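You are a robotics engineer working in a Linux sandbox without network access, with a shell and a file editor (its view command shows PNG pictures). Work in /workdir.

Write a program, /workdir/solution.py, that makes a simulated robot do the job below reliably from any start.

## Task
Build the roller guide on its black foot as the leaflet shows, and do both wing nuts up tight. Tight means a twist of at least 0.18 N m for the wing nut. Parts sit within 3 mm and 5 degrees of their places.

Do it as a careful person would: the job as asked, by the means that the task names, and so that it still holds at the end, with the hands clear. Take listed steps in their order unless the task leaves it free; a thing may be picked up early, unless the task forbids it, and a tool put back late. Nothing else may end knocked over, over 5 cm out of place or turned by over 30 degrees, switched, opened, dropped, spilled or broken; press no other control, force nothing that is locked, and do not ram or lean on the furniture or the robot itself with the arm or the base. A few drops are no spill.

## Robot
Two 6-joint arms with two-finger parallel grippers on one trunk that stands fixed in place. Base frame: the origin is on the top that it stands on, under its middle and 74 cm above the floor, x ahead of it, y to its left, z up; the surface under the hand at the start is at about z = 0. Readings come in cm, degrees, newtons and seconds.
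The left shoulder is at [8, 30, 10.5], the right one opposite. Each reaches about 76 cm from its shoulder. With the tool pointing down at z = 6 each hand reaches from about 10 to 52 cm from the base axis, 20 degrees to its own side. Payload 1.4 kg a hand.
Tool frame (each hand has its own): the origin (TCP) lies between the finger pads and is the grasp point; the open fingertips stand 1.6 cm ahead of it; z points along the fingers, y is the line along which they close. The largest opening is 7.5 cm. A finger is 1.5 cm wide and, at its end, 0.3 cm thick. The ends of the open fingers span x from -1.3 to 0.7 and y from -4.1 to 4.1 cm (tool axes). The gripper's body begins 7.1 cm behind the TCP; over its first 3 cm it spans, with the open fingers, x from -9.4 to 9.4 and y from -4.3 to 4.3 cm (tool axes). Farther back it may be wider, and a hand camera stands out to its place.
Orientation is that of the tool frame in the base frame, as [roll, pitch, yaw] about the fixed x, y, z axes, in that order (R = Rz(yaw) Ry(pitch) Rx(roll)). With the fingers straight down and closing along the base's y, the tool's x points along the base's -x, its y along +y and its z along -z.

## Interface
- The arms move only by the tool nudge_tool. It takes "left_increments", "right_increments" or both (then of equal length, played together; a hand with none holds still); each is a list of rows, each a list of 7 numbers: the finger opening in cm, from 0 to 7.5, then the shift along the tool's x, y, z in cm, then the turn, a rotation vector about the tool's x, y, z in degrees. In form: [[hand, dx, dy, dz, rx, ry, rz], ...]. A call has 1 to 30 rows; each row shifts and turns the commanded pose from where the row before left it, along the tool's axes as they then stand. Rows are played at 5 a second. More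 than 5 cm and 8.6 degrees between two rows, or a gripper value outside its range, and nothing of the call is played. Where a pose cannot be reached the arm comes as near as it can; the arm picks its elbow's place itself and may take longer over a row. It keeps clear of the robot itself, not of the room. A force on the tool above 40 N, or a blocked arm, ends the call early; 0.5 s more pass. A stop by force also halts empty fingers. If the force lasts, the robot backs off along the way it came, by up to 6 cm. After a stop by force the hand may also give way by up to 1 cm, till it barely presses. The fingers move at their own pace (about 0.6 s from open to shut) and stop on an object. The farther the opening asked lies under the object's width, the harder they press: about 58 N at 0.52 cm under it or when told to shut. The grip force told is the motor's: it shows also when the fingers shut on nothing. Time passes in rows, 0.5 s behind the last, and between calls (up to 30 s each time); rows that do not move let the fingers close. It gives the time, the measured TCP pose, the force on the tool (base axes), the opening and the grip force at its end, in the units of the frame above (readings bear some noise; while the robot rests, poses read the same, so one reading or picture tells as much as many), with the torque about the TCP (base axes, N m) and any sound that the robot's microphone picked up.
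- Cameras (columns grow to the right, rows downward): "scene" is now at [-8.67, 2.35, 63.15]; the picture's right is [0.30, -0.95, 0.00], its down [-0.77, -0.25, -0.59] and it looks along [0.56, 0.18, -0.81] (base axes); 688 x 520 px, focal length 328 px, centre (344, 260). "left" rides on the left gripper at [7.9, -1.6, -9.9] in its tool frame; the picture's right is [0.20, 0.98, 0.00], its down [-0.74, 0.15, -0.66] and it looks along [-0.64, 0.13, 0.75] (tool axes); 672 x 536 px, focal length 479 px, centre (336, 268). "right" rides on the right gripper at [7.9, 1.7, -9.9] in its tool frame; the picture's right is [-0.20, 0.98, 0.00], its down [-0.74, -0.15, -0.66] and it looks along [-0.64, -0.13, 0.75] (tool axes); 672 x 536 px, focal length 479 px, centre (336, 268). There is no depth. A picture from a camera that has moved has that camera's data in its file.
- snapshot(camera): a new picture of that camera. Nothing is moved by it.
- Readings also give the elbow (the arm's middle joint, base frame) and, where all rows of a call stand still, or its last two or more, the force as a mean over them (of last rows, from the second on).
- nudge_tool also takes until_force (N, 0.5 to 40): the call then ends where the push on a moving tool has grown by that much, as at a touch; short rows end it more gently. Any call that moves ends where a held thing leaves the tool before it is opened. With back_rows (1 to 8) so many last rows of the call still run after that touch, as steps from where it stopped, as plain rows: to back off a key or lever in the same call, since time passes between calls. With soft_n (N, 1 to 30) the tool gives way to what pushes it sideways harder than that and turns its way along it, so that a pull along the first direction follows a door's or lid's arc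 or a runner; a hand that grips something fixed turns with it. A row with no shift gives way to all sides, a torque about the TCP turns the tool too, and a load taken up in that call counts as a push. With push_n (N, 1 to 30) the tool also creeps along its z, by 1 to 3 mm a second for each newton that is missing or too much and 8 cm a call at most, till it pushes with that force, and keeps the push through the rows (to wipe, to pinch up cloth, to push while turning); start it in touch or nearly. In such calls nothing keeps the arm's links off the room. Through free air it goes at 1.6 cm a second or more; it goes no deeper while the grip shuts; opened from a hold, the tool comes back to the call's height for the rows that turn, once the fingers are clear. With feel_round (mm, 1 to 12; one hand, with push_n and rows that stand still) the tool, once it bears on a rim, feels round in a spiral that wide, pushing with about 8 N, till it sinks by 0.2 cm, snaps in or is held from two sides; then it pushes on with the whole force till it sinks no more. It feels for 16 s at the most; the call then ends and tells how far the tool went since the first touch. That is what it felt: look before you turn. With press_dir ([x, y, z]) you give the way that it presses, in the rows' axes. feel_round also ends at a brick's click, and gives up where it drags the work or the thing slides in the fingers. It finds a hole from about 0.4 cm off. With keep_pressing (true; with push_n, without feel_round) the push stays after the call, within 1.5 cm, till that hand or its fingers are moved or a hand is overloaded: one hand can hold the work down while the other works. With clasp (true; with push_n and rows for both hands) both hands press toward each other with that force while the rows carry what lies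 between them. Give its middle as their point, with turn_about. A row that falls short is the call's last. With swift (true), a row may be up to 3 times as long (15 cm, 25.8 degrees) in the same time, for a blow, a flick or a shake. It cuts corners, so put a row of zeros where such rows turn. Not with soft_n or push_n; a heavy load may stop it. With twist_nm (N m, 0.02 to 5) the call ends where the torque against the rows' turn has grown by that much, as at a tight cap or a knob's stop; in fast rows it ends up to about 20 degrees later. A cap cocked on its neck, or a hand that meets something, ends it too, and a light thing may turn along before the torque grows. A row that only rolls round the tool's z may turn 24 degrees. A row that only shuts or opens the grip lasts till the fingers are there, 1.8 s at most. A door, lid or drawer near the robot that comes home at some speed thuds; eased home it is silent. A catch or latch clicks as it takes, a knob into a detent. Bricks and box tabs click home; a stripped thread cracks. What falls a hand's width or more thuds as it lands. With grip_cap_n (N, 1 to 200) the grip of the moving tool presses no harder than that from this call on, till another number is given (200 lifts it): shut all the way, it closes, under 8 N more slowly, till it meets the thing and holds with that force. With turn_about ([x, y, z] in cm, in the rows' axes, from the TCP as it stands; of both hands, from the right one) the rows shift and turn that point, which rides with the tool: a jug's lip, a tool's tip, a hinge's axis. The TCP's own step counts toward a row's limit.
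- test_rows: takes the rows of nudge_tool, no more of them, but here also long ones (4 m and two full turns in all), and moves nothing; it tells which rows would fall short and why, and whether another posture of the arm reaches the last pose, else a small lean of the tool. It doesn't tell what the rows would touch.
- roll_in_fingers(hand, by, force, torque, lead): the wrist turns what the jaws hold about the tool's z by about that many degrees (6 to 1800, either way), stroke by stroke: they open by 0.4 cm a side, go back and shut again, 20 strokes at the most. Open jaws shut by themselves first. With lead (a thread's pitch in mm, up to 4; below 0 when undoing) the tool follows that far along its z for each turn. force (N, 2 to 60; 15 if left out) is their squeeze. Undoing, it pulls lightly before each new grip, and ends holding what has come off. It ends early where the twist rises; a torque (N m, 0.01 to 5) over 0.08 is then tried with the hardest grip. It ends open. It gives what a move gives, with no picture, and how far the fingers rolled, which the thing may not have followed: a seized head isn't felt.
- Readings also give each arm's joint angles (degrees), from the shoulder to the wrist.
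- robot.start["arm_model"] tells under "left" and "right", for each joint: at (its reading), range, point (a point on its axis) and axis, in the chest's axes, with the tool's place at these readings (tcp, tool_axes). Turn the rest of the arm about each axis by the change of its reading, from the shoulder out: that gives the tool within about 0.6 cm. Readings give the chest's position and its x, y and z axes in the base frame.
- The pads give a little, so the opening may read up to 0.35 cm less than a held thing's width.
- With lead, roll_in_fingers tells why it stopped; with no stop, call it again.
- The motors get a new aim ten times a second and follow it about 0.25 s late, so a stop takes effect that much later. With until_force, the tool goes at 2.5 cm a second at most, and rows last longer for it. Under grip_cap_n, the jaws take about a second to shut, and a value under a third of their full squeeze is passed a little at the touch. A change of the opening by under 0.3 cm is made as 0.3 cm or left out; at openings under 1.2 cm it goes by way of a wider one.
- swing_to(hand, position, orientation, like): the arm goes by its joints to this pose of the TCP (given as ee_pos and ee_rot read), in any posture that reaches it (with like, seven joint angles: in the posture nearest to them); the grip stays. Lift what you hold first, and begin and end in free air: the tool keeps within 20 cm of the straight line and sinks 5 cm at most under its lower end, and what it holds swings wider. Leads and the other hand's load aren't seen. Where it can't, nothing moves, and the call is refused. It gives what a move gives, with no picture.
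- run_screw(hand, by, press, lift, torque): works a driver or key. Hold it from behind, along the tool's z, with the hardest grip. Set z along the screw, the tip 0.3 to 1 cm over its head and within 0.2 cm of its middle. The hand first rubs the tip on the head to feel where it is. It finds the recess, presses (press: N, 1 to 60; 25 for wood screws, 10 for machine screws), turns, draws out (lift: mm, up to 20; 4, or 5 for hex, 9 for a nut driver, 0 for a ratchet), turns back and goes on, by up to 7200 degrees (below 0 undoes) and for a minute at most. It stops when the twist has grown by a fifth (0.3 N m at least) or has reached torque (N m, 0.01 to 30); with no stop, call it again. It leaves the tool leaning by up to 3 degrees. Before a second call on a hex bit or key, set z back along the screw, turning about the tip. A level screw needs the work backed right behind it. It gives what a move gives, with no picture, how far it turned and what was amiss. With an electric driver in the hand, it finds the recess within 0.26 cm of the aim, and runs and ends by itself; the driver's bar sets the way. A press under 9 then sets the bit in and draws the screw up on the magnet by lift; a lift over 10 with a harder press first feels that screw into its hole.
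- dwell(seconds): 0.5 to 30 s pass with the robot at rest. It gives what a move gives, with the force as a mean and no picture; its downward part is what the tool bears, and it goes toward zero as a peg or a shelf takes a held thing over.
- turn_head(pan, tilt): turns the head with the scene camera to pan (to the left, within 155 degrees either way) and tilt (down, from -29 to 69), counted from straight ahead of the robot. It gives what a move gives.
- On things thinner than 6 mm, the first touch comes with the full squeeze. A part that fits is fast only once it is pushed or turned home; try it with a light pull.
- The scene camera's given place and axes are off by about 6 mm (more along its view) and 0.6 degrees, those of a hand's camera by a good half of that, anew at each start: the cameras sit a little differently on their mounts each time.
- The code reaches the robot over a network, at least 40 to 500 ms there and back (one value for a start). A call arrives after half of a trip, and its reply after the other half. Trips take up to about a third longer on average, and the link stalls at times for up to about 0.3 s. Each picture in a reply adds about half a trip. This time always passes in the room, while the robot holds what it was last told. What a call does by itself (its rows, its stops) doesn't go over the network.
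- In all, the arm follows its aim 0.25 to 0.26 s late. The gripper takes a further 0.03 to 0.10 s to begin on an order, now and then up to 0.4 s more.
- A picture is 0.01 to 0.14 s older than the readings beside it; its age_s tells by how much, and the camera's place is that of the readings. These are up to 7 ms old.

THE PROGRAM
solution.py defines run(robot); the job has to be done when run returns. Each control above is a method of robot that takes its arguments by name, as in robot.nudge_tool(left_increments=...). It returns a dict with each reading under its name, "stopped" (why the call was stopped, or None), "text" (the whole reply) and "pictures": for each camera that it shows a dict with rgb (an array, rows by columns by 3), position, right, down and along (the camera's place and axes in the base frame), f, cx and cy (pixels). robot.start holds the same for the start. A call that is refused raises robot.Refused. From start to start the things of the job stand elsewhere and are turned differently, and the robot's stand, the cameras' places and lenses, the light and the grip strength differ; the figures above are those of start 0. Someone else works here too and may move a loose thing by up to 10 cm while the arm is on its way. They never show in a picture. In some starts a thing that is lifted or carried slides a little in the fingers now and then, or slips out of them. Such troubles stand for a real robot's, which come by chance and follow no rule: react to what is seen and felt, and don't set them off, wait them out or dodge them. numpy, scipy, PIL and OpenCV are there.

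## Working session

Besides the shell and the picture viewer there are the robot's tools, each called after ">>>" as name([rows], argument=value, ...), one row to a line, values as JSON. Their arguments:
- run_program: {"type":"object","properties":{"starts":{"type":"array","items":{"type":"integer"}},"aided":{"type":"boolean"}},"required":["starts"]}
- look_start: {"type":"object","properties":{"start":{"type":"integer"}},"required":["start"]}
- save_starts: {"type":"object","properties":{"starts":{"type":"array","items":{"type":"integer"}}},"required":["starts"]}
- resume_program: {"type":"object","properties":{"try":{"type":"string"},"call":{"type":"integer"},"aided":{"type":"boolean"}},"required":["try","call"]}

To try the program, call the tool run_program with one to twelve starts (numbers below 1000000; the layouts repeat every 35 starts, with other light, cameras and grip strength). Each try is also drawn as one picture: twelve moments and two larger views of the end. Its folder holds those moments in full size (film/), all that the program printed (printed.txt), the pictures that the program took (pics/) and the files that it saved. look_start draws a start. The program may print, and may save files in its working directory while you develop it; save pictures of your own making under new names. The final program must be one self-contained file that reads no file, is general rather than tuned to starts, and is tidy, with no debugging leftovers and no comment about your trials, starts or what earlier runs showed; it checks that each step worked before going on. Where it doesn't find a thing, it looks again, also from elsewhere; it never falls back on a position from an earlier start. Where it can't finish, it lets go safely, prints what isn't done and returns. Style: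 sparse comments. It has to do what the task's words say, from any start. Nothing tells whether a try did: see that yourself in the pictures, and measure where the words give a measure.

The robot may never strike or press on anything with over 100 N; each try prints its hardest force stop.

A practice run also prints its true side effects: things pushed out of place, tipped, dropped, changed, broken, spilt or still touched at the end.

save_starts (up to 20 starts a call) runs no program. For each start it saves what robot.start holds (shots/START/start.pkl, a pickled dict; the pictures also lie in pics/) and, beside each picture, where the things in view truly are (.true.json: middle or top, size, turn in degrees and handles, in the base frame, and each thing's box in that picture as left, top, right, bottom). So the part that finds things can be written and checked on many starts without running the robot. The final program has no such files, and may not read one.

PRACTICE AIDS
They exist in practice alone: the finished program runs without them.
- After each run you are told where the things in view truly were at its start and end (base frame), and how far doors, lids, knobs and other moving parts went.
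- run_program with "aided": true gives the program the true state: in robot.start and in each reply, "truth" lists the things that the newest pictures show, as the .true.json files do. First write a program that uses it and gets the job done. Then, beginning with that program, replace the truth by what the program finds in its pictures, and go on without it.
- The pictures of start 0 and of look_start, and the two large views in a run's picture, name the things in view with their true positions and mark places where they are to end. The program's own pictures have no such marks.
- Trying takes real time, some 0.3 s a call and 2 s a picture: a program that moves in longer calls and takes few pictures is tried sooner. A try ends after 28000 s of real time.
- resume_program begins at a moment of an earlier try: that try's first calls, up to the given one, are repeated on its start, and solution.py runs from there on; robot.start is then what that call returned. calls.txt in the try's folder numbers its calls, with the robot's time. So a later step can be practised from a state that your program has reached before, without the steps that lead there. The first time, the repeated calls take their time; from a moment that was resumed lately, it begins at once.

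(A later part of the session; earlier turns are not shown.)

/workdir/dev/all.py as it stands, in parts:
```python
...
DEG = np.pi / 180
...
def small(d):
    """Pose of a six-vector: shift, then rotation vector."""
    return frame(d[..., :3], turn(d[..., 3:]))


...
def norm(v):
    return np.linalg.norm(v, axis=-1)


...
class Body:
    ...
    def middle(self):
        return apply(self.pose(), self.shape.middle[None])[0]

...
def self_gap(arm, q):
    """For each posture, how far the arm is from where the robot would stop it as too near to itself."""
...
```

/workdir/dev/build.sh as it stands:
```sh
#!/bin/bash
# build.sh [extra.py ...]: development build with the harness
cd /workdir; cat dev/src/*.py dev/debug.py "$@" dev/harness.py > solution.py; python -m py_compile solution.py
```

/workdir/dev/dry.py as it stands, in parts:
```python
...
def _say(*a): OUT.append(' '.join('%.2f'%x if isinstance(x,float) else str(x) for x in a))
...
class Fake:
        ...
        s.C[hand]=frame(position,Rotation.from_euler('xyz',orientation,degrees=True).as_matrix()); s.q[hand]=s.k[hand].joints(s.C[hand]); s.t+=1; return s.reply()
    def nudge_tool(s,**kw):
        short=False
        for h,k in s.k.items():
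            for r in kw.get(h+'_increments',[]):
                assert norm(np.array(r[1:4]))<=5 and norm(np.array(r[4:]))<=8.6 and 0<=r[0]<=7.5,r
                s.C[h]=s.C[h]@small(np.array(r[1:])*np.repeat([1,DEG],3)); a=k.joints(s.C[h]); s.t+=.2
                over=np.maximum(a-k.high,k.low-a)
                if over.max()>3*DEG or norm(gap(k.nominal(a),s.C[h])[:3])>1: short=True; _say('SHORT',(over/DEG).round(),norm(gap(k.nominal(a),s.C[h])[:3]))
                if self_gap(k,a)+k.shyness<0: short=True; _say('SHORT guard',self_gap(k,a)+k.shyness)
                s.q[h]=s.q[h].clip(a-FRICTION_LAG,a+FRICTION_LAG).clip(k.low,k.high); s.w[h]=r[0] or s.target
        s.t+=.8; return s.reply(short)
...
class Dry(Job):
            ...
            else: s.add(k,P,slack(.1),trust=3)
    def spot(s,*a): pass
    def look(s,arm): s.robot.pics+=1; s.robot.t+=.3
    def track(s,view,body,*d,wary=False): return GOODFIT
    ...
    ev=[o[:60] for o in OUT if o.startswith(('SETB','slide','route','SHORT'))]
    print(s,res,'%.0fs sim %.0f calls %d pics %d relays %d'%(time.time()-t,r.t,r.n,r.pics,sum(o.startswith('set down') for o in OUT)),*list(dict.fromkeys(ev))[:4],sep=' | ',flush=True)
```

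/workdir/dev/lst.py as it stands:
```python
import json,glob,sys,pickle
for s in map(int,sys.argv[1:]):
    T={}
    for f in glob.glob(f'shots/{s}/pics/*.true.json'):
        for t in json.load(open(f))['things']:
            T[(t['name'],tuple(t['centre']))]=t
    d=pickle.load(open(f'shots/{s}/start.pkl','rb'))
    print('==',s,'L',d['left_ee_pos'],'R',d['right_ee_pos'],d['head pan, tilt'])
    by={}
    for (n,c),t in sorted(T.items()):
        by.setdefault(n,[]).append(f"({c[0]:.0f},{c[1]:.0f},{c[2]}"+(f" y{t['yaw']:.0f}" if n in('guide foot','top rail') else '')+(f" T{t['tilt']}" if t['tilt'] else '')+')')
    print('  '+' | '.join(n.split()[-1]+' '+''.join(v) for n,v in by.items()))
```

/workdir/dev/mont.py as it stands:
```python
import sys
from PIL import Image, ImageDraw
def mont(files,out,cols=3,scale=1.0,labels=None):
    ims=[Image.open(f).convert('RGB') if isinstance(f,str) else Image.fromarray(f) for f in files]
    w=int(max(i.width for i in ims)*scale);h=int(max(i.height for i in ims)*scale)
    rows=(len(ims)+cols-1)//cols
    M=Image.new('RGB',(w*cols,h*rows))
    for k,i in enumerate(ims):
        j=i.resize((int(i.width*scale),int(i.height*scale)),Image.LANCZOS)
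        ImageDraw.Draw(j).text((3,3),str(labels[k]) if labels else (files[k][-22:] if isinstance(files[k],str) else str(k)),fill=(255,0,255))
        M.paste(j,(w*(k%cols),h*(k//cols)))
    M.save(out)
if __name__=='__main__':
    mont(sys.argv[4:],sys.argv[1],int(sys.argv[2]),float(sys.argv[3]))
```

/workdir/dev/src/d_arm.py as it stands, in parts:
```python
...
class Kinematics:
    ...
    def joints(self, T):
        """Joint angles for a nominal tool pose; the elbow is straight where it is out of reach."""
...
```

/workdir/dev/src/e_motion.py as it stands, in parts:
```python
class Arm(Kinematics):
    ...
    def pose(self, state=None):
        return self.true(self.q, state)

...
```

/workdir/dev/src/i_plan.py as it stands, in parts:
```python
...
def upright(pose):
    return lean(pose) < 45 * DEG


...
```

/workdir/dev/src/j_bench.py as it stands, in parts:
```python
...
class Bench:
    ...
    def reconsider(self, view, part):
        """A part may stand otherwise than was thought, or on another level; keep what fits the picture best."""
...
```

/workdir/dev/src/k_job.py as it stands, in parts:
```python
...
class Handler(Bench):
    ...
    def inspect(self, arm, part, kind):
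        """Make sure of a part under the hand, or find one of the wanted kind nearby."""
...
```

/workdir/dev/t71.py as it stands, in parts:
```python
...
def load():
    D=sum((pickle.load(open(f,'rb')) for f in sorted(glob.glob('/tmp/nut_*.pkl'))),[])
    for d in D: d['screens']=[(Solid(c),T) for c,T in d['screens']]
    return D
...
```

```bash
cd /workdir; sed -n 331,620p dev/src/k_job.py; cat dev/debug.py dev/harness.py
```

```text
    def retrieve(self, arm):
        """Find a part that has slipped out. It may have fallen into its seat."""
        part, seat, place = arm.load, self.vacant()[0], arm.load.middle() * (1, 1, 0)
        if norm(place - self.seat_pose(seat, 0, 0)[:3, 3]) < 3:
            with contextlib.suppress(Lost):
                return self.release(arm, seat, 0)
        arm.load = None
        self.forget(part)
        if not self.search(part.kind, [(place, 4)]):
            raise Lost(f"the {part.kind} has rolled away")

    def stand_clear(self):
        self.recover()
        for arm in self.arms:
            if arm.load and self.holds(arm):
                self.put_aside(arm)
            self.park(arm)

    def check_foot(self, view):
        self.foot.loosen(slack(0.02, 0, 0, 0.1))
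        fit = self.track(view, self.foot, NUDGE, SHOVE)
        if fit.score < 0.45 and fit.length > 300:
            raise Lost("the foot is not where it was")

    def pins(self, seat):
        """The axle that a seat's part must go over, if any."""
        return [part for part in self.built if part.kind == "axle" and part.seat.x == seat.x and seat.kind != "rail"]

    def seat_pose(self, seat, spin, height):
        """The pose of a part on its way to its seat, in line with the axle if there is one."""
        x, y = next((apply(pin.local(), (seat.mouth - 0.6) * Z[None])[0, :2] for pin in self.pins(seat)), (seat.x, 0))
        return self.foot.pose() @ standing(x, y, height, spin)

    def spin_for(self, arm, seat):
        """How the held part is best turned as it goes to its seat, or None."""
        part, foot = arm.load, self.foot.pose()
        grasp = inverse(part.local())
        if seat.kind == "nut":
            stroke = self.stroke(arm, foot, seat.x, [tool_pitch(grasp)], 0.15)
            return stroke and stroke.low + np.pi - tool_yaw(grasp) - heading(foot)
        goals = seat_poses(foot, seat)
        k, _ = cheapest(arm, putting(goals, grasp), part.width + 1.4, self.obstacles(arm), self.doubt)
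        return None if k is None else heading(inverse(foot) @ goals[k])

    def insert(self, arm, seat):
        part, spin = arm.load, self.spin_for(arm, seat)
        part.failures += 1
        if spin is None or part.failures > 4:
            self.put_aside(arm)
            raise Setback(f"the {part.kind} has to be taken anew")

        def holes():
            return apply(part.local(), spots)

        def place():
            return (inverse(self.seat_pose(seat, spin, 0)) @ part.pose())[:3, 3]

        def tool(height):
            return self.seat_pose(seat, spin, height) @ inverse(part.local())

        def check():
            view = self.look(arm)
            self.check_load(arm, view)
            self.check_foot(view)
            for pin in self.pins(seat):
                self.track(view, pin)
            say('   miss', self.miss(part, seat))
            if lean(part.pose()) > 14 * DEG:
                raise Setback(f"the {part.kind} has turned in the fingers")

        spots, side = np.outer(STUDS if seat.kind == "rail" else (0,), X), 0
        for pin in self.pins(seat):
            pin.loosen(slack(0.01, 0, 0.8))
        self.travel(arm, arm.reach(tool(max(seat.top + 1.8, OVER_PINS))))
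        for offset in OFFSETS:
            check()
            if place()[2] > seat.top + 4:
                self.move(arm, arm.line(tool(seat.top + 3)), 1.5)
            arm.edge_to(arm.lowered(arm.reach(tool(seat.mouth)), holes(), seat.top + 1.3))
            check()
            if place()[2] < seat.top + 0.5:
                continue
            shift = np.r_[offset * (side, 1), 0] @ turn(-tool_yaw(arm.pose()) * Z)
            arm.aim_at(holes(), apply(self.seat_pose(seat, spin, seat.mouth), spots) + shift, 0.06)
            self.move(arm, arm.lowered(arm.q, holes(), max(seat.mouth - 0.85, seat.release)), 0.3)
            say('sunk', offset * (side, 1), self.miss(part, seat), arm.force)
            if seat.kind == "nut":
                return self.start_nut(arm, seat)
            if place()[2] < seat.mouth - 0.45:
                self.move(arm, arm.line(frame(shift) @ tool(seat.release - 0.1)), 0.4)
                check()
                if place()[2] < seat.release + 0.4 and norm(place()[:2]) < 0.45:
                    break
            # A part that seems to stop too high is farther out than it seems.
            side = side or (-1 if place()[2] > seat.mouth - 0.08 else 1)
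            self.move(arm, arm.line(tool(seat.top + 1.3)), 0.8)
        else:
            raise Setback(f"the {part.kind} did not go on")
        self.release(arm, seat, spin)

    def release(self, arm, seat, spin):
        part = arm.load
        self.leave(arm, seat, inverse(self.foot.pose()) @ self.seat_pose(seat, spin, seat.rest),
                   slack(0.06, 0.03, 1.2 if seat.kind == "axle" else 0.5, 0.5 * (seat.kind == "rail")))
        self.rise(arm, 4)
        self.confirm(arm, part)

    def leave(self, arm, seat, pose, sigmas):
        part = self.let_go(arm, pose, sigmas, self.foot)
        part.seat = seat
        self.built.append(part)

    def confirm(self, arm, part):
        """See that a part has come to rest at its seat, if need be from several sides. If not, it is loose again."""
        scores, others = [], self.viewpoints(arm, part.middle(), 3)
        while True:
            view = self.look(arm)
            self.check_foot(view)
            fit = self.track(view, part, slack(0.05, 1.3, 3), slack(0.8, 0.05, 1))
            scores += [fit.score] * (fit.length > 30)
            truly(self, part)
            off = part.local()[:3, 3] - (part.seat.x, 0, part.seat.rest)
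            seated = norm(off[:2]) < 0.4 and abs(off[2]) < 0.3
            q = None if fit.score > 0.68 and seated else next(others, None)
            if q is None:
                break
            self.travel(arm, q, OPEN)
        seen = scores and max(np.mean(scores) + 0.15, scores[-1]) > 0.68
        if not (seen and seated):
            self.built.remove(part)
            raise (Setback if seen else Lost)(f"the {part.kind} is not at its seat")

    # ------------------------------------------------------------ wing nuts

    def workable(self, foot, least):
        return all(any(self.stroke(arm, foot, x, least=least) for arm in self.arms) for x in STUDS)

    def make_room(self):
        """Where a nut could not be turned, slide the foot by its rail to the nearest place where both can."""
        foot, rail = self.foot.pose(), next(part for part in self.built if part.kind == "rail")
        if self.workable(foot, 0.4):
            return
        around = self.obstacles(None, self.foot, *self.built)
        around = around[(around[:, 2] < 8) & (norm(around - foot[:3, 3]) < 32)]
        obstacles = {arm: self.obstacles(arm, self.foot, *self.built) for arm in self.arms}
        moves = np.mgrid[-18:19:1.5, -18:19:1.5, 0:1, 0:1, 0:1, -45 * DEG:46 * DEG:15 * DEG].reshape(6, -1).T
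        studs = apply(foot @ small(moves), np.outer(STUDS, X))
        reach = np.min([np.abs(norm((studs - arm.base)[..., :2]) - 29) for arm in self.arms], 0)
        moves = moves[np.all((reach < 11) & (norm(studs) > 17), 1)]
        for move in sorted(moves, key=lambda move: norm(move * (1, 1, 0, 0, 0, 10))):
            way = foot @ small(np.outer(np.linspace(0, 1, 9), move))
            gaps = (np.abs(apply(inverse(way), around)[..., :2]) - (9, 4)).max(2).min(1, initial=9)
            if gaps.min() > min(gaps[0] - 0.1, 1.5) and all(
                    self.workable(frame(1.2 * miss) @ way[-1], 0.45) for miss in (X, -X, Y, -Y)):
                transfer = best_transfer([(*choice, TILTS) for choice in self.choices()], "rail", rail.pose(),
                                         way[-1:] @ rail.local(), obstacles, self.doubt)
                if transfer:
                    return self.slide(rail, transfer, way)
        raise Lost("there is no room to turn the nuts")

    def slide(self, rail, transfer, way):
        arm = transfer.arm
        say('slide', way[0, :2, 3], way[-1, :2, 3], (heading(way[-1]) - heading(way[0])) / DEG, *show(transfer))
        self.ready(arm, rail)
        self.hover(rail, transfer)
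        self.check_foot(self.look(arm))
        self.clasp(rail, transfer)
        grasp = inverse(self.foot.pose()) @ arm.pose()
        try:
            path = arm.line(*raised(way[1:], -0.2) @ grasp)
            self.move(arm, path, 0.6)
            for _ in range(3):
                if arm.aim is not None and norm(gap(arm.pose(), arm.true(path[-1]))[:3]) > 0.5:
                    arm.play(arm.aim + np.outer((0.25, 0.5, 0.75, 1, 1, 1), path[-1] - arm.q))
                    say('   dragged', gap(arm.pose(), arm.true(path[-1]))[:3], arm.force)
        finally:
            foot = arm.pose() @ inverse(grasp)
            self.foot.reset(standing(*foot[:2, 3], 0, heading(foot)), slack(0.4, yaw=3))
        self.recover()
        self.confirm(arm, rail)

    def start_nut(self, arm, seat):
        """Give a nut that has been set on its stud its first half turn."""
        nut = arm.load
        spin = heading(inverse(self.foot.pose()) @ nut.pose())
        poses = self.foot.pose() @ standing(seat.x, 0, 6.25) @ hinge(2, spin - np.linspace(0, np.pi, 27)[1:])
        if not arm.play(arm.lead(arm.reach(poses @ inverse(nut.local())))):
            raise Setback(f"the {arm.name} arm was stopped: {arm.stopped}")
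        say('started', self.miss(nut, seat), arm.force, arm.torque)
        self.leave(arm, seat, standing(seat.x, 0, 6.45, heading(inverse(self.foot.pose()) @ nut.pose())),
                   slack(0.03, 0.12, 1.0, 8))
        nut.turned, nut.tight = np.pi, False

    def screw(self, nut):
        """Turn a nut down half a turn at a time, till it is tight. If it moved much, both are tried again."""
        x, turned = nut.seat.x, nut.turned
        strokes = [(cost, arm, self.stroke(arm, self.foot.pose(), x, least=0.2)) for arm, cost in self.choices()]
        strokes = [(cost - stroke.ease, arm, stroke) for cost, arm, stroke in strokes if stroke]
        if not strokes:
            self.make_room()
            raise Setback("the nut could not be turned where it was")
        _, arm, stroke = min(strokes, key=lambda entry: entry[0])
        self.ready(arm, nut)
        for _ in range(24):
            if self.half_turn(arm, nut, stroke):
                break
        else:
            raise Setback("the nut does not get tight")
        self.rise(arm, 2.5)
        nut.tight = nut.tested = True
        for other in self.nuts() if nut.turned - turned > 70 * DEG else ():
            other.tested = False

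    def half_turn(self, arm, nut, stroke):
        """Take a nut by its wings and turn it as far as the wrist goes. True if it got tight."""
        def way(height, yaws):
            return turning(arm, self.foot.pose(), nut.seat.x, height, np.asarray(yaws), stroke.tilt)

        def start():
            return min(stroke.low + 25 * DEG + (heading(nut.pose()) - stroke.low - 25 * DEG) % np.pi, stroke.high)

        def yaw():
            return stroke.low + np.pi / 2 + wrap(tool_yaw(arm.pose()) - stroke.low - np.pi / 2)

        height = max(nut.local()[2, 3], 6.0) + 0.15
        if norm(apply(arm.pose(), PAD[None])[0] - nut.middle()) > 1.5:
            self.travel(arm, way(height + 2.0, start()), NUT_OPENING)
            self.check_foot(self.look(arm))
        elif arm.grip != NUT_OPENING:
            arm.set_grip(NUT_OPENING)
        self.move(arm, way(height + 0.5, np.linspace(yaw(), start(), 20)), 3.0)
        view = self.look(arm)
        self.check_foot(view)
        self.track(view, nut, slack(0.02, 0.15, 1, 20))
        truly(self, nut)
        self.move(arm, way(height, [start()]), 0.4)
        arm.set_grip(0)
        say('stroke %.1f' % (nut.turned / np.pi), 'z', nut.local()[2, 3], 'from', (start() - stroke.low) / DEG, 'w', arm.opening,
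            'pad', apply(inverse(self.foot.pose()) @ arm.pose(), PAD[None])[0] - (nut.seat.x, 0, 0))
        if arm.opening < 0.8:
            self.built.remove(nut)
            raise Lost("the nut is not on its stud")
        before, foot, tight = yaw(), heading(self.foot.pose()), False
        if nut.turned > 8.5 * np.pi or nut.local()[2, 3] < 6.12:
            tight = self.tighten(arm, way(height, np.arange(before, stroke.low - DEG, -4 * DEG)))
        else:
            arm.play(arm.lead(way(height - 0.1, np.linspace(before, stroke.low, int((before - stroke.low) / (7 * DEG)) + 2)[1:])))
            say('   wound', arm.force, arm.torque)
        angle = before - yaw() - wrap(foot - heading(self.foot.pose()))
        nut.turned += angle
        nut.origin = nut.origin @ standing(0, 0, -0.05 * angle / np.pi * (not tight), -angle)
        nut.loosen(slack(0.005, 0.01, 0.1, 5))
        self.foot.loosen(slack(0.08, 0, 0, 0.8))
        arm.set_grip(NUT_OPENING)
        return tight

    def tighten(self, arm, path):
        """Turn by small steps, pressing the foot down so that it does not turn along. True at full twist."""
        aims, log, tight = path + arm.pushing(path, PAD, PRESS), [], False
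        for rows in np.array_split(aims, (len(aims) + 3) // 4):
            if not arm.play(rows):
                raise Setback(f"the {arm.name} arm was stopped: {arm.stopped}")
            twist = arm.torque[2]
            log.append('%.2f' % twist)
            if twist > 0.35:
                before = heading(self.foot.pose())
                self.track(self.look(arm), self.foot, NUDGE, SHOVE, wary=True)
                log.append('(%.1f)' % (wrap(before - heading(self.foot.pose())) / DEG))
                tight = twist > TWIST or wrap(before - heading(self.foot.pose())) > 3 * DEG
                if tight:
                    break
        say('   tight' if tight else '   gentle', *log, arm.force)
        arm.relax()
        return tight


def run(robot):
    job = Job(robot)
    for stage in (job.build, job.stand_clear):
        try:
            stage()
        except (Setback, robot.Refused) as setback:
            print("Gave up:", setback)
    left = [f"fit a {seat.kind}" for seat in job.vacant()] + ["make sure that a nut is tight" for nut in job.nuts() if not nut.tested]
    print("Not done: " + ", ".join(left) if left else "The guide is built and both nuts are tight.")
def note(body, fit, before, drifted):
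    d = gap(body.local(), before)
    say('   see', '%s %.2f/%d/%.1f' % (body.kind, fit.score, fit.length, fit.surprise), np.r_[d[:3] * 10, d[3:] / DEG].round(1), 'DRIFT %.2f' % np.ravel(drifted)[0] if drifted is not None else '')
def show(t):
    return ['none'] if not t else [t.arm.name, 'cost %.1f tilt %.0f' % (t.cost, np.arccos(np.clip(-t.grasp[2, 2], -1, 1)) / DEG), 'goal', t.goal[:3, 3]]
NAMES = {'guide foot': 'foot', 'steel axle': 'axle', 'thrust washer': 'washer', 'bronze bush': 'bush', 'guide roller': 'roller', 'spacer': 'spacer', 'top rail': 'rail', 'wing nut': 'nut'}
def truly(job, part):
    T = PROXY.truth or []
    f = [t for t in T if t['name'] == 'guide foot']
    if f:
        F = standing(*f[0]['centre'][:2], 0, f[0]['yaw'] * DEG); F = nearest_twin(F, job.foot.pose())
        c = [(apply(inverse(F), np.array([t['centre']]))[0], t) for t in T if NAMES.get(t['name']) == part.kind]
        c = [(p, t) for p, t in c if norm(p[:2] - part.local()[:2, 3]) < 2.5]
        say('TRUE', part.kind, *['%s tilt %s yaw %s' % (p.round(2), t['tilt'], t['yaw']) for p, t in c], 'foot', f[0]['centre'][:2], f[0]['yaw'])
def _miss(job, b, seat):
    P = inverse(job.seat_pose(seat, 0, 0)) @ b.pose(); return np.r_[P[:3, 3] * 10, P[:2, 2] / DEG].round(1)
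Job.miss = _miss


# ======== development harness
import pickle as _pickle, sys as _sys, types as _types, traceback as _tb, time as _time, os as _os
np.set_printoptions(precision=3, suppress=True, linewidth=200)
_mod = _types.ModuleType('job'); _sys.modules['job'] = _mod
for _k, _v in list(globals().items()):
    if isinstance(_v, type) and _v.__module__ == __name__:
        _v.__module__ = 'job'; setattr(_mod, _k, _v)
LOG = []
class Proxy:
    def __init__(s, robot):
        s.robot, s.start, s.Refused, s.n, s.truth, s.time = robot, robot.start, robot.Refused, 0, robot.start.get('truth'), robot.start.get('time', 0)
        s.rec('start', {}, robot.start)
    def rec(s, name, kw, r):
        d = {k: v for k, v in r.items() if k != 'pictures'}
        d['pictures'] = {c: {a: b for a, b in p.items() if a != 'rgb'} for c, p in r.get('pictures', {}).items()}
        d['call'], d['kw'], d['n'] = name, kw, s.n
        LOG.append(d)
        if r.get('truth'): s.truth = r['truth']
        s.time = r.get('time', s.time); s.text = r.get('text')
        if r.get('stopped'): say('STOP', r['stopped'][:90])
    def __getattr__(s, name):
        def call(**kw):
            s.n += 1
            try: r = getattr(s.robot, name)(**kw)
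            except s.Refused as e:
                LOG.append(dict(call=name, kw=kw, n=s.n, refused=str(e), pictures={})); say('REFUSED', name, e); raise
            s.rec(name, kw, r)
            return r
        return call
PROXY = None
def say(*a):
    a = ['%3d %4.0f' % (PROXY.n, PROXY.time) if PROXY else ''] + [('%.2f' % x if isinstance(x, float) else x) for x in a]
    with open('say.txt', 'a') as f: print(*a, file=f)
    if str(a[1]) == 'cpu': print(*a)
class _P(_pickle.Pickler):
    def persistent_id(s, o): return 'robot' if isinstance(o, Proxy) else None
class _U(_pickle.Unpickler):
    def persistent_load(s, k): return PROXY
def keep(job):
    with open('state%03d.pkl' % PROXY.n, 'wb') as f: _P(f).dump(job)
def restore(path):
    with open(path, 'rb') as f: j = _U(f).load()
    for b, s in zip(j.built, SEATS): b.seat = getattr(b, 'seat', None) or s
    for b in j.bodies: b.tight = getattr(b, 'tight', False); b.seat = getattr(b, 'seat', None); b.tested = getattr(b, 'tested', False)
    for a in j.arms: a.shyness = getattr(a, 'shyness', .5); a.note(PROXY.last); a.aim = None
    return j
def resumed(robot):
    import glob
    robot.last = robot.start
    if 'left_ee_pos' not in robot.start: robot.last = robot.dwell(seconds=0.5)
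    return restore(RESUME)
if 'RESUME' in globals(): _Job, Job = Job, resumed
_main = run
def run(robot):
    global PROXY
    PROXY = Proxy(robot); t = _time.process_time()
    try: _main(PROXY)
    except Exception: _tb.print_exc(file=_sys.stdout)
    finally:
        _pickle.dump(LOG, open('log.pkl', 'wb')); say('cpu', _time.process_time() - t)
```

```bash
cd /workdir; export OMP_NUM_THREADS=1; cat dev/lib.py; cat dev/t18.py | head -40; cat > /tmp/e3.py <<'EOF'
p='/workdir/dev/dry.py'
s=open(p).read()
s=s.replace("    def nudge_tool(s,**kw):","""    def test_rows(s,**kw):
        s.asks=getattr(s,'asks',0)+1
        for h,k in s.k.items():
            rows=np.array(kw.get(h+'_increments',[])).reshape(-1,7); C=s.C[h]
            assert len(rows)<=30
            if norm(rows[:,1:4]).sum()>400 or norm(rows[:,4:]).sum()>720: _say('SHORT test too long',norm(rows[:,1:4]).sum(),norm(rows[:,4:]).sum())
            for r in rows:
                C=C@small(r[1:]*np.repeat([1,DEG],3))
                if self_gap(k,k.joints(C))+k.shyness<0: return {'text':'fall short'}
        return {'text':'ok'}
    def nudge_tool(s,**kw):""")
s=s.replace("    def spot(s,*a): pass","    def spot(s,*a): pass\n    def reconsider(s,*a): pass")
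s=s.replace("relays %d'%(","asks %d relays %d'%(").replace("r.pics,sum(","r.pics,getattr(r,'asks',0),sum(")
open(p,'w').write(s)
EOF
python /tmp/e3.py; dev/build.sh; (timeout 550 python dev/dry.py 12 17 29 > /tmp/d1.txt 2>&1 & timeout 550 python dev/dry.py 13 32 6 > /tmp/d2.txt 2>&1; wait); cat /tmp/d1.txt /tmp/d2.txt
```

```text
import glob,sys,pickle,json
sys.path.insert(0,'/workdir/dev')
from mont import mont
from PIL import Image
exec(compile(''.join(open(f).read() for f in sorted(glob.glob('/workdir/dev/src/*.py'))),'/workdir/dev/all.py','exec'))
open('/workdir/dev/all.py','w').write(''.join(open(f).read() for f in sorted(glob.glob('/workdir/dev/src/*.py'))))
np.set_printoptions(precision=3,suppress=True,linewidth=200)
def rgb(f): return np.array(Image.open(f).convert('RGB'))
def start(s): return pickle.load(open(f'/workdir/shots/{s}/start.pkl','rb'))
def loadrun(run):
    L=pickle.load(open(run+'/log.pkl','rb')); fs=sorted((f for f in glob.glob(run+'/pics/*.png') if '/000_' not in f),key=lambda f:int(f.split('/')[-1].split('_')[0]))
    for h,p in L[0]['pictures'].items(): p['rgb']=rgb(f'{run}/pics/000_{h}.png')
    out=[];last=None;k=0
    for d in L[1:]:
        if d['pictures']:
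            (h,pd),=d['pictures'].items(); out.append(dict(pd,file=fs[k],hand=h,rd=last,n=d['n'],truth=d.get('truth')));k+=1
        else:last=d
    return L,out
def pic(d): return Picture(dict(d,rgb=rgb(d['file'])))
def draw(picture,items,S=3,box=None,gamma=1):
    im=(255*(picture.rgb/255)**gamma).astype(np.uint8)
    px=[(Outline(picture,sh,T,sc).pixels) for sh,T,sc in items]
    if box is None:
        a=np.vstack(px); c=(a.min(0)+a.max(0))/2; r=(a.max(0)-a.min(0)).max()/2+12; box=np.r_[c-r,c+r]
    x0,y0,x1,y1=np.array(box).astype(int)
    im=np.pad(im,((400,400),(400,400),(0,0)))[y0+400:y1+400,x0+400:x1+400]
    if S>20:S=S/(x1-x0)
    im=cv2.resize(im,None,fx=S,fy=S,interpolation=cv2.INTER_CUBIC)
    for k,p in enumerate(px):
        for u in p: cv2.circle(im,tuple((((u-[x0,y0]+.5)*S-.5)*16).astype(int)),14,[(255,0,0),(0,255,0),(0,255,255)][k%3],-1,cv2.LINE_AA,4)
    return im
exec(open('/workdir/dev/debug.py').read())
def say(*a):print(*[('%.2f' % x if isinstance(x, float) else x) for x in a])
def keep(j):pass
PROXY=None

import types as _types
_mod = _types.ModuleType('job'); sys.modules['job'] = _mod
for _k, _v in list(globals().items()):
    if isinstance(_v, type): setattr(_mod, _k, _v)
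class _U(pickle.Unpickler):
    def persistent_load(s, k): return None
def state(path): return _U(open(path,'rb')).load()
def shot(run,n): return next(d for d in loadrun(run)[1] if d['n']==n)
from t4 import *
import time
NAMES={'guide foot':'foot','steel axle':'axle','thrust washer':'washer','bronze bush':'bush','guide roller':'roller','spacer':'spacer','top rail':'rail','wing nut':'nut'}
def layout(s):
    T=[]
    for t in truth(s):
        if t['name'] not in NAMES:continue
        k=NAMES[t['name']];P=standing(*t['centre'][:2],t['foot_top_z'][0],t['yaw']*DEG)
        if t['tilt']>30:P=standing(*t['centre'][:2],0,(t['yaw']-90)*DEG)@postures(k)[-1][0]
        T.append((k,P))
    ax=[P for k,P in T if k=='axle']
    if len(ax)==3:T.append(('stand',standing(*np.mean(ax,0)[:2,3],0,heading(ax[0]))))
    w=[P[:3,3] for k,P in T if k=='washer']
    if len(w)==3:
        c=np.mean(w,0);d=w[0]-w[1];F=standing(*c[:2],0,np.arctan2(d[1],d[0]))
        ax=[P[:3,3] for k,P in T if k=='axle'] or [np.array([70,30,0])]
        T.append(('board',min((F@hinge(2,a)@frame((0,3,0)) for a in(0,np.pi)),key=lambda B:norm(B[:3,3]-ax[0])*(-1 if s!=21 else 1)*0+(-norm(B[:3,3]-(6,30,0))))))
    return T
if __name__=='__main__':
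  for s in (map(int,sys.argv[1:]) if sys.argv[1:] else range(35)):
    st=start(s);B=Belief();arms=[Kinematics(st,h,B) for h in('left','right')];T=layout(s);L=find_leaflet(Picture(st['pictures']['scene']))[1]
    if not any(k=='foot' for k,P in T):print(s,'nofoot');continue
    foot=[P for k,P in T if k=='foot'][0];out=[];t=time.time()
    fixed=np.vstack([TRUNK,apply(L,BACKDROP)]+[np.vstack([x.skin(1.5) for x in ARM_BASE])+a.base*(1,1,0) for a in arms])
    for seat in SEATS:
        c=sorted([e for e in T if e[0]==seat.kind and len(e)==2],key=lambda e:norm(e[1][:3,3]-arms[0].base))
        if not c:T.append((seat.kind,foot@standing(seat.x,0,seat.rest),1));continue
        e=c[0];T=[x for x in T if x is not e];ob=np.vstack([fixed]+[apply(x[1],SHAPES[x[0]].skin) for x in T])
        if seat.kind=='nut':
            r=[stroke_range(a,foot,seat.x,ob) for a in arms];out.append('stroke'+''.join(a.name[0] for a,x in zip(arms,r) if x)+('!' if not any(r) else ''))
        tr=best_transfer([(arms[0],0),(arms[1],1)],seat.kind,e[1],seat_poses(foot,seat),ob,[0.] if seat.kind=='nut' else TILTS)
        if tr is None:out.append(seat.kind+'?(%d,%d)'%tuple(e[1][:2,3]))
        elif tr.cost>2.5:out.append('%s:%s%.0f/%d'%(seat.kind,tr.arm.name[0],tr.cost,round(np.arccos(-tr.grasp[2,2])/DEG)))
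        T.append((seat.kind,foot@standing(seat.x,0,seat.rest),1))
    print(s,'%.0fs'%(time.time()-t),*out,flush=True)
12 | done | 112s sim 1210 calls 470 pics 169 asks 34 relays 0
17 | done | 23s sim 1268 calls 478 pics 172 asks 12 relays 0 | slide [12.6 10. ] [16.032  7.506] 0.00 right cost 0.1 tilt 1
29 | done | 31s sim 1209 calls 464 pics 169 asks 2 relays 0
13 | done | 22s sim 1236 calls 477 pics 173 asks 2 relays 1
32 | done | 48s sim 1223 calls 474 pics 169 asks 4 relays 0
6 | done | 27s sim 1173 calls 466 pics 166 asks 6 relays 1
```

```bash
cd /workdir; ls runs/ | tail -30 | tr '\n' ' '; grep -n "plan spacer" -A14 runs/026_start15/say.txt | head -60; ls runs/026_start15/*.pkl | tr '\n' ' '; cat dev/t48.py
```

```text
022_start32 022_start33 022_start4 022_start9 023_start2 023_start5 023_start6 023_start9 024_start32 025_start32 026_start0 026_start10 026_start12 026_start14 026_start15 026_start17 026_start21 026_start3 026_start30 026_start32 026_start33 026_start4 027_start12 028_start12 029_start12 030_start12 031_start12 032_start2 032_start5 032_start6 399:294  513 plan spacer [43.166 15.106  1.6  ] left cost 0.4 tilt 5 goal [41.919 28.71   4.999]
400-296  518    see foot 0.91/168/1.1 [ 0.1 -0.2 -0.  -0.  -0.   0. ] 
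401-296  518    see nut 0.77/242/0.3 [ 0.7  0.7  0.   0.  -0.  -4.2] 
402-296  518    see spacer 0.92/195/0.3 [-0.3  1.1  0.  -0.   0.   0. ] 
403-296  518 replan left cost 0.4 tilt 5 goal [41.91  28.711  4.997]
404-298  522    see spacer 0.87/260/0.8 [ 0.4  1.7 -0.  -0.1  0.   0. ] DRIFT 0.25
405-298  522 at grasp [-0.316 -2.024 -2.299]
406-300  524    see spacer 0.94/267/2.1 [ 0.2 -0.2 -0.  -0.  -0.   0.1] 
407-300  524 at grasp [2.914 1.892 2.359]
408-302  527    see spacer 0.79/263/4.8 [-0.1 -0.3 -0.   0.   0.   0. ] 
409-302  527 at grasp [-1.597  0.495 -1.739]
410-303  528 shut 1.19 [ 1.23 -0.47  2.15]
411-305  530    see spacer 0.94/146/0.9 [-0.1  0.1 -0.4  0.  -0.3 -0. ] 
412-305  530 in hand [-1.459  0.875 -0.943  0.095 -0.247 -0.003]
413-307  534    see spacer 0.93/138/0.4 [ 0.1 -0.  -0.   0.1 -0.1  0. ] 
--
430:318  552 plan spacer [40.477 -3.893  1.601] left cost 1.5 tilt 15 goal [29.813 25.169  5.027]
431-320  557    see tray 0.83/385/1.4 [ 0.  -0.2  0.  -0.   0.   0.1] 
432-320  557    see spacer 0.21/236/1.4 [0. 0. 0. 0. 0. 0.] 
433-320  557    see spacer 0.23/169/1.9 [0. 0. 0. 0. 0. 0.] 
434-320  557    see spacer 0.79/148/0.8 [-9.5  1.9  0.  -0.   0.   0.8] DRIFT 1.20
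435-320  557 replan left cost 2.3 tilt 15 goal [29.81  25.17   5.026]
436-322  562    see tray 0.85/375/3.2 [ 0.  -0.3 -0.  -0.  -0.   0. ] 
437-322  562    see spacer 0.15/250/1.5 [0. 0. 0. 0. 0. 0.] 
438-322  562    see spacer 0.31/244/2.9 [0. 0. 0. 0. 0. 0.] 
439-322  562    see spacer 0.77/143/0.5 [ 5.4  0.4  0.  -0.   0.  -0.4] DRIFT 1.20
440-322  562 replan left cost 1.8 tilt 15 goal [29.803 25.176  5.027]
441-326  570    see spacer 0.71/140/1.0 [ 4.6 -0.3  0.1 -0.   0.  -4.4] DRIFT 1.20
442-326  570 at grasp [ 4.029  0.495 -0.657]
443-330  577    see spacer 0.78/142/0.4 [-2.5 -2.1  0.  -0.  -0.   4.6] DRIFT 1.20
444-330  577 at grasp [-2.151  2.663 -1.436]
runs/026_start15/log.pkl runs/026_start15/state046.pkl runs/026_start15/state065.pkl runs/026_start15/state088.pkl runs/026_start15/state106.pkl runs/026_start15/state145.pkl runs/026_start15/state163.pkl runs/026_start15/state182.pkl runs/026_start15/state201.pkl runs/026_start15/state228.pkl runs/026_start15/state246.pkl runs/026_start15/state265.pkl runs/026_start15/state294.pkl runs/026_start15/state318.pkl runs/026_start15/state369.pkl runs/026_start15/state388.pkl runs/026_start15/state404.pkl runs/026_start15/state530.pkl runs/026_start15/state549.pkl runs/026_start15/state673.pkl runs/026_start15/state687.pkl runs/026_start15/state699.pkl """t48.py run n...: expected outlines over the pictures taken at those calls"""
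from replay import *
import replay
run=sys.argv[1]; ns=list(map(int,sys.argv[2:]))
R=Replay(run,max(ns)+1); replay.PROXY=R; replay.say=lambda *a:None
import lib; lib.Outline=Outline
_look=Bench.look; fs=[]
def look(self,arm):
    v=_look(self,arm)
    if R.n in ns:
        st=self.belief.mean; items=[(b.shape,v.relative(b)(st),v.screens(b,self.bodies)) for b in self.bodies]
        items=[i for i in items if Outline(v,*i).length>10]
        im=draw(v,items,1.3,(0,0,*v.size)); f=f'/tmp/v{R.n}.png'; Image.fromarray(im).save(f); fs.append(f)
        print(R.n,(arm.q/DEG).round(),arm.pose()[:3,3].round(1)); pickle.dump(dumps((self,arm,v)),open(f'/tmp/v{R.n}.pkl','wb'))
    return v
Bench.look=look
j=Job(R)
try: j.build()
except (End,Setback) as e: pass
mont('/tmp/m.png',2,1,fs) if 0 else os.system('python mont.py /tmp/m.png 2 1 '+' '.join(fs))
```

```bash
cd /workdir/dev; export OMP_NUM_THREADS=1; cat replay.py; grep -n "plan bush\|plan spacer" ../runs/026_start{4,33,21,30}/say.txt | head -30
```

```text
"""Replays a run's logged replies through the code that made it."""
import glob,sys,pickle,os
src=os.environ.get('SRC','/workdir/dev/src')
from lib import *
exec(compile(''.join(open(f).read() for f in sorted(glob.glob(src+'/*.py'))),src+'/all','exec'))
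exec(open('/workdir/dev/debug.py').read())
for _k, _v in list(globals().items()):
    if isinstance(_v, type): setattr(sys.modules['job'], _k, _v)
class End(Exception):pass
class Replay:
    class Refused(Exception):pass
    def __init__(s,run,stop=10**9):
        s.L,P=loadrun(run); s.start=s.L[0]; s.n=0; s.files={p['n']:p['file'] for p in P}; s.truth=s.start.get('truth'); s.stop=stop; s.time=0
    def __getattr__(s,name):
        if name.startswith('__'): raise AttributeError
        def call(**kw):
            if s.n+1>=min(len(s.L),s.stop+1): raise End
            s.n+=1; d=s.L[s.n]
            if d['call']!=name: print('DIVERGED',s.n,name,d['call']); raise End
            if 'refused' in d: raise s.Refused(d['refused'])
            if d.get('truth'): s.truth=d['truth']
            return dict(d,pictures={c:dict(p,rgb=rgb(s.files[s.n])) for c,p in d['pictures'].items()})
        return call
class P_(pickle.Pickler):
    def persistent_id(s,o): return 'robot' if isinstance(o,Replay) else None
def dumps(o):
    import io; b=io.BytesIO(); P_(b).dump(o); return b.getvalue()
def loads(b):
    import io,lib; return lib._U(io.BytesIO(b)).load()
../runs/026_start4/say.txt:192:148  248 plan bush [34.801 44.814  1.4  ] left cost 2.2 tilt 0 goal [33.952 25.233  4.006]
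../runs/026_start4/say.txt:238:177  297 plan bush [34.685 13.298  1.4  ] left cost 0.5 tilt 0 goal [30.363 24.804  4.007]
../runs/026_start4/say.txt:270:195  324 plan bush [40.799 16.337  1.4  ] left cost 0.5 tilt 0 goal [27.087 24.023  4.032]
../runs/026_start4/say.txt:563:382  630 plan spacer [37.021  7.809  1.6  ] left cost 1.2 tilt 0 goal [36.798 25.43   4.995]
../runs/026_start4/say.txt:589:404  676 plan spacer [36.087  2.925  1.6  ] left cost 0.4 tilt 0 goal [24.434 23.544  5.076]
../runs/026_start33/say.txt:197:177  328 plan bush [27.849 38.828  1.4  ] left cost 0.6 tilt 5 goal [41.303 17.595  4.006]
../runs/026_start33/say.txt:225:196  360 plan bush [50.015 26.933  2.2  ] left cost 1.2 tilt 10 goal [38.647 20.075  4.007]
../runs/026_start33/say.txt:257:216  393 plan bush [66.363 45.52   0.7  ] left cost 4.6 tilt 55 goal [35.931 22.411  4.01 ]
../runs/026_start33/say.txt:317:265  490 plan bush [25.468 10.055  0.7  ] left cost 5.5 tilt 55 goal [35.916 22.539  4.028]
../runs/026_start33/say.txt:475:373  683 plan spacer [15.275  8.588  1.6  ] left cost 0.4 tilt 5 goal [43.009 15.851  4.996]
../runs/026_start33/say.txt:511:400  727 plan spacer [16.742 -2.12   1.6  ] left cost 0.4 tilt 0 goal [33.681 24.293  5.036]
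../runs/026_start21/say.txt:244:182  327 plan bush [16.483 38.021  1.4  ] left cost 0.8 tilt 5 goal [19.37  18.923  4.012]
../runs/026_start21/say.txt:277:204  370 plan bush [35.578 29.363  2.2  ] left cost 1.0 tilt 0 goal [19.283 22.534  4.014]
../runs/026_start21/say.txt:317:228  408 plan bush [41.494 29.969  0.7  ] left cost 15.8 tilt 45 goal [19.14  26.108  4.017]
../runs/026_start21/say.txt:779:533 1008 plan spacer [25.38   1.852  1.6  ] right cost 0.7 tilt 20 goal [19.461 16.12   5.001]
../runs/026_start21/say.txt:805:553 1041 plan spacer [ 45.846 -12.475   1.6  ] right cost 1.5 tilt 40 goal [19.027 28.701  5.028]
../runs/026_start30/say.txt:196:153  272 plan bush [21.095 21.707  1.4  ] left cost 0.5 tilt 5 goal [39.774 13.659  3.987]
../runs/026_start30/say.txt:224:170  299 plan bush [18.944 16.73   1.401] left cost 0.5 tilt 5 goal [36.195 13.635  4.007]
../runs/026_start30/say.txt:250:187  326 plan bush [31.016 31.932  2.2  ] left cost 0.8 tilt 0 goal [32.565 13.749  4.011]
../runs/026_start30/say.txt:372:276  475 plan spacer [33.371  4.532  1.6  ] left cost 0.5 tilt 10 goal [42.652 13.541  4.988]
../runs/026_start30/say.txt:400:296  507 plan spacer [12.028 -8.089  1.6  ] left cost 0.4 tilt 5 goal [30.038 13.913  5.04 ]
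```

```bash
cd /workdir/dev; export OMP_NUM_THREADS=1; for s in 4 33 21 30; do grep -A3 "plan bush" ../runs/026_start$s/say.txt | grep see | awk '{print $1}' | uniq | tr '\n' ' '; echo; done; (SRC=/workdir/dev/src_v6 timeout 500 python t48.py /workdir/runs/026_start15 320 322 2>&1 | tail -3; for n in 320 322; do cp /tmp/v$n.pkl /tmp/s15_$n.pkl; done; cp /tmp/m.png /tmp/m15.png)
```

```text
150 179 197 
179 198 218 267 
185 206 230 
155 172 189 
320 [-44.  43.  38.  83.  -4. -15.] [40.1 -3.9  8.4]
322 [-45.  43.  40.  87. -11. -46.] [38.7 -3.5  7.6]
```

```bash
cd /workdir/dev; export OMP_NUM_THREADS=1; (SRC=/workdir/dev/src_v6 timeout 500 python t48.py /workdir/runs/026_start4 150 179 2>&1 | tail -2; for n in 150 179; do cp /tmp/v$n.pkl /tmp/s4_$n.pkl; done ) & (sleep 5; SRC=/workdir/dev/src_v6 timeout 500 python t48.py /workdir/runs/026_start33 198 218 2>&1 | tail -2; for n in 198 218; do cp /tmp/v$n.pkl /tmp/s33_$n.pkl; done); wait
cat > t73.py <<'EOF'
from lib import *
import lib, io, time
class U(pickle.Unpickler):
    def persistent_load(s,k): return None
    def find_class(s,m,n):
        if m in('replay','lib','__main__','job') and hasattr(lib,n): return getattr(lib,n)
        return super().find_class(m,n)
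for f,kind,place in [('s15_320','spacer',(40.5,-3.9)),('s15_322','spacer',(40.5,-3.9)),('s4_150','bush',(34.8,44.8)),('s4_179','bush',(34.7,13.3)),('s33_198','bush',(50,26.9)),('s33_218','bush',(66.4,45.5))]:
    j,arm,v=U(io.BytesIO(pickle.load(open(f'/tmp/{f}.pkl','rb')))).load()
    part=min((b for b in j.bodies if b.kind==kind),key=lambda b:norm(b.middle()[:2]-place))
    print('=====',f,part.middle(),upright(part.pose()),part.holder and part.holder.kind)
    j.look=lambda a:v; t=time.time()
    try: p=j.inspect(arm,part,kind); print('->',p.middle(),upright(p.pose()),'%.1fs'%(time.time()-t))
    except Setback as e: print('SETBACK',e)
EOF
python t73.py; python lst.py 15 4 33 | grep -i "spacer\|bush"
```

```text
150 [26. 16. 83. 77. -2. 27.] [35.1 45.   7.7]
179 [-32.  19.  78.  79.  -1.  -1.] [34.8 13.1  7.6]
198 [-3. 37. 50. 82.  1. -1.] [49.7 27.1  8.4]
218 [15. 60. 18. 66. -2. -1.] [64.7 45.4  7.2]
===== s15_320 [40.477 -3.893  1.601] True None
   see tray 0.81/558/2.8 [ 0.7 -0.3  0.   0.  -0.   0.2] 
   see spacer 0.20/239/2.0 [0. 0. 0. 0. 0. 0.] 
   see spacer 0.23/169/0.7 [0. 0. 0. 0. 0. 0.] 
   rival 0 True 0.79 against 0.79
   rival 0.80 True 0.97 against 0.79
   rival 0 True 0.79 against 0.97
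   rival 0.80 True 0.97 against 0.97
   see spacer 0.97/236/0.9 [-4.5 -1.  -0.  -0.   0.  -0. ] 
-> [39.454 -3.7    2.4  ] True 1.0s
===== s15_322 [39.544 -3.698  1.602] True None
   see tray 0.93/597/3.9 [-0.1 -0.4 -0.1 -0.  -0.   0. ] 
   see spacer 0.14/250/1.6 [0. 0. 0. 0. 0. 0.] 
   see spacer 0.32/243/3.3 [0. 0. 0. 0. 0. 0.] 
   rival 0 True 0.76 against 0.77
   rival 0.80 True 0.96 against 0.77
   rival 0 True 0.75 against 0.96
   rival 0.80 True 0.95 against 0.96
   see spacer 0.96/226/0.6 [3.2 0.3 0.  0.  0.  0. ] 
-> [39.251 -3.748  2.4  ] True 1.0s
===== s4_150 [34.801 44.814  1.4  ] True None
   see board 0.88/567/3.1 [-0.1 -0.2 -0.  -0.   0.   0.1] 
   see stand 0.76/647/4.9 [-0.4 -0.8  0.1 -0.   0.1 -0.3] 
   rival 0 True 0.78 against 0.79
   rival 0.80 True 0.95 against 0.79
   rival 0 True 0.78 against 0.95
   rival 0.80 True 0.95 against 0.95
   see bush 0.95/202/1.0 [-3.  -3.6 -0.   0.   0.   0. ] 
-> [34.074 44.353  2.2  ] True 1.1s
===== s4_179 [34.685 13.298  1.4  ] True None
   see foot 0.89/416/1.2 [ 0.2  1.3 -0.  -0.1 -0.  -0.5] DRIFT 0.25
   see rail 0.87/704/2.5 [ 1.6  6.5 -0.   0.   0.  -1.3] 
   see roller 0.00/0/0.0 [0. 0. 0. 0. 0. 0.] 
   see spacer 0.89/156/0.5 [-4.   2.9  0.   0.  -0.   0. ] 
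   see spacer 0.90/198/0.5 [-3.4  3.8  0.   0.  -0.   0. ] 
   see bush 0.90/173/0.4 [-3.4  0.6 -0.  -0.   0.   0. ] 
   see bush 0.91/189/0.3 [-1.4  2.3 -0.  -0.   0.   0. ] 
-> [34.548 13.531  1.4  ] True 0.8s
===== s33_198 [50.015 26.933  2.2  ] True None
   see foot 0.00/0/0.0 [0. 0. 0. 0. 0. 0.] 
   see board 0.82/1406/2.1 [-0.1 -0.2 -0.   0.   0.   0. ] 
   see bush 0.96/203/2.4 [ 0.4 -0.2 -0.  -0.   0.  -0. ] 
-> [50.059 26.931  2.198] True 0.3s
===== s33_218 [66.363 45.52   0.7  ] False None
   see board 0.00/0/0.0 [0. 0. 0. 0. 0. 0.] 
   see stand 0.91/137/1.0 [ 0.   0.   0.  -0.   0.  -0.1] 
   rival 0 False 0.63 against 0.63
   rival 0 True 0.91 against 0.63
   rival 0 True 0.91 against 0.91
   see bush 0.91/267/1.5 [-6.  -2.8  0.  -0.   0.   0. ] 
-> [65.76  45.242  1.402] True 0.9sTraceback (most recent call last):
  File "/workdir/dev/lst.py", line 7, in <module>
    d=pickle.load(open(f'shots/{s}/start.pkl','rb'))
                  ~~~~^^^^^^^^^^^^^^^^^^^^^^^^^^^^^
FileNotFoundError: [Errno 2] No such file or directory: 'shots/15/start.pkl'
```

```bash
cd /workdir; cp -r dev/src dev/src_v7; dev/build.sh
```

```text
(no output)
```

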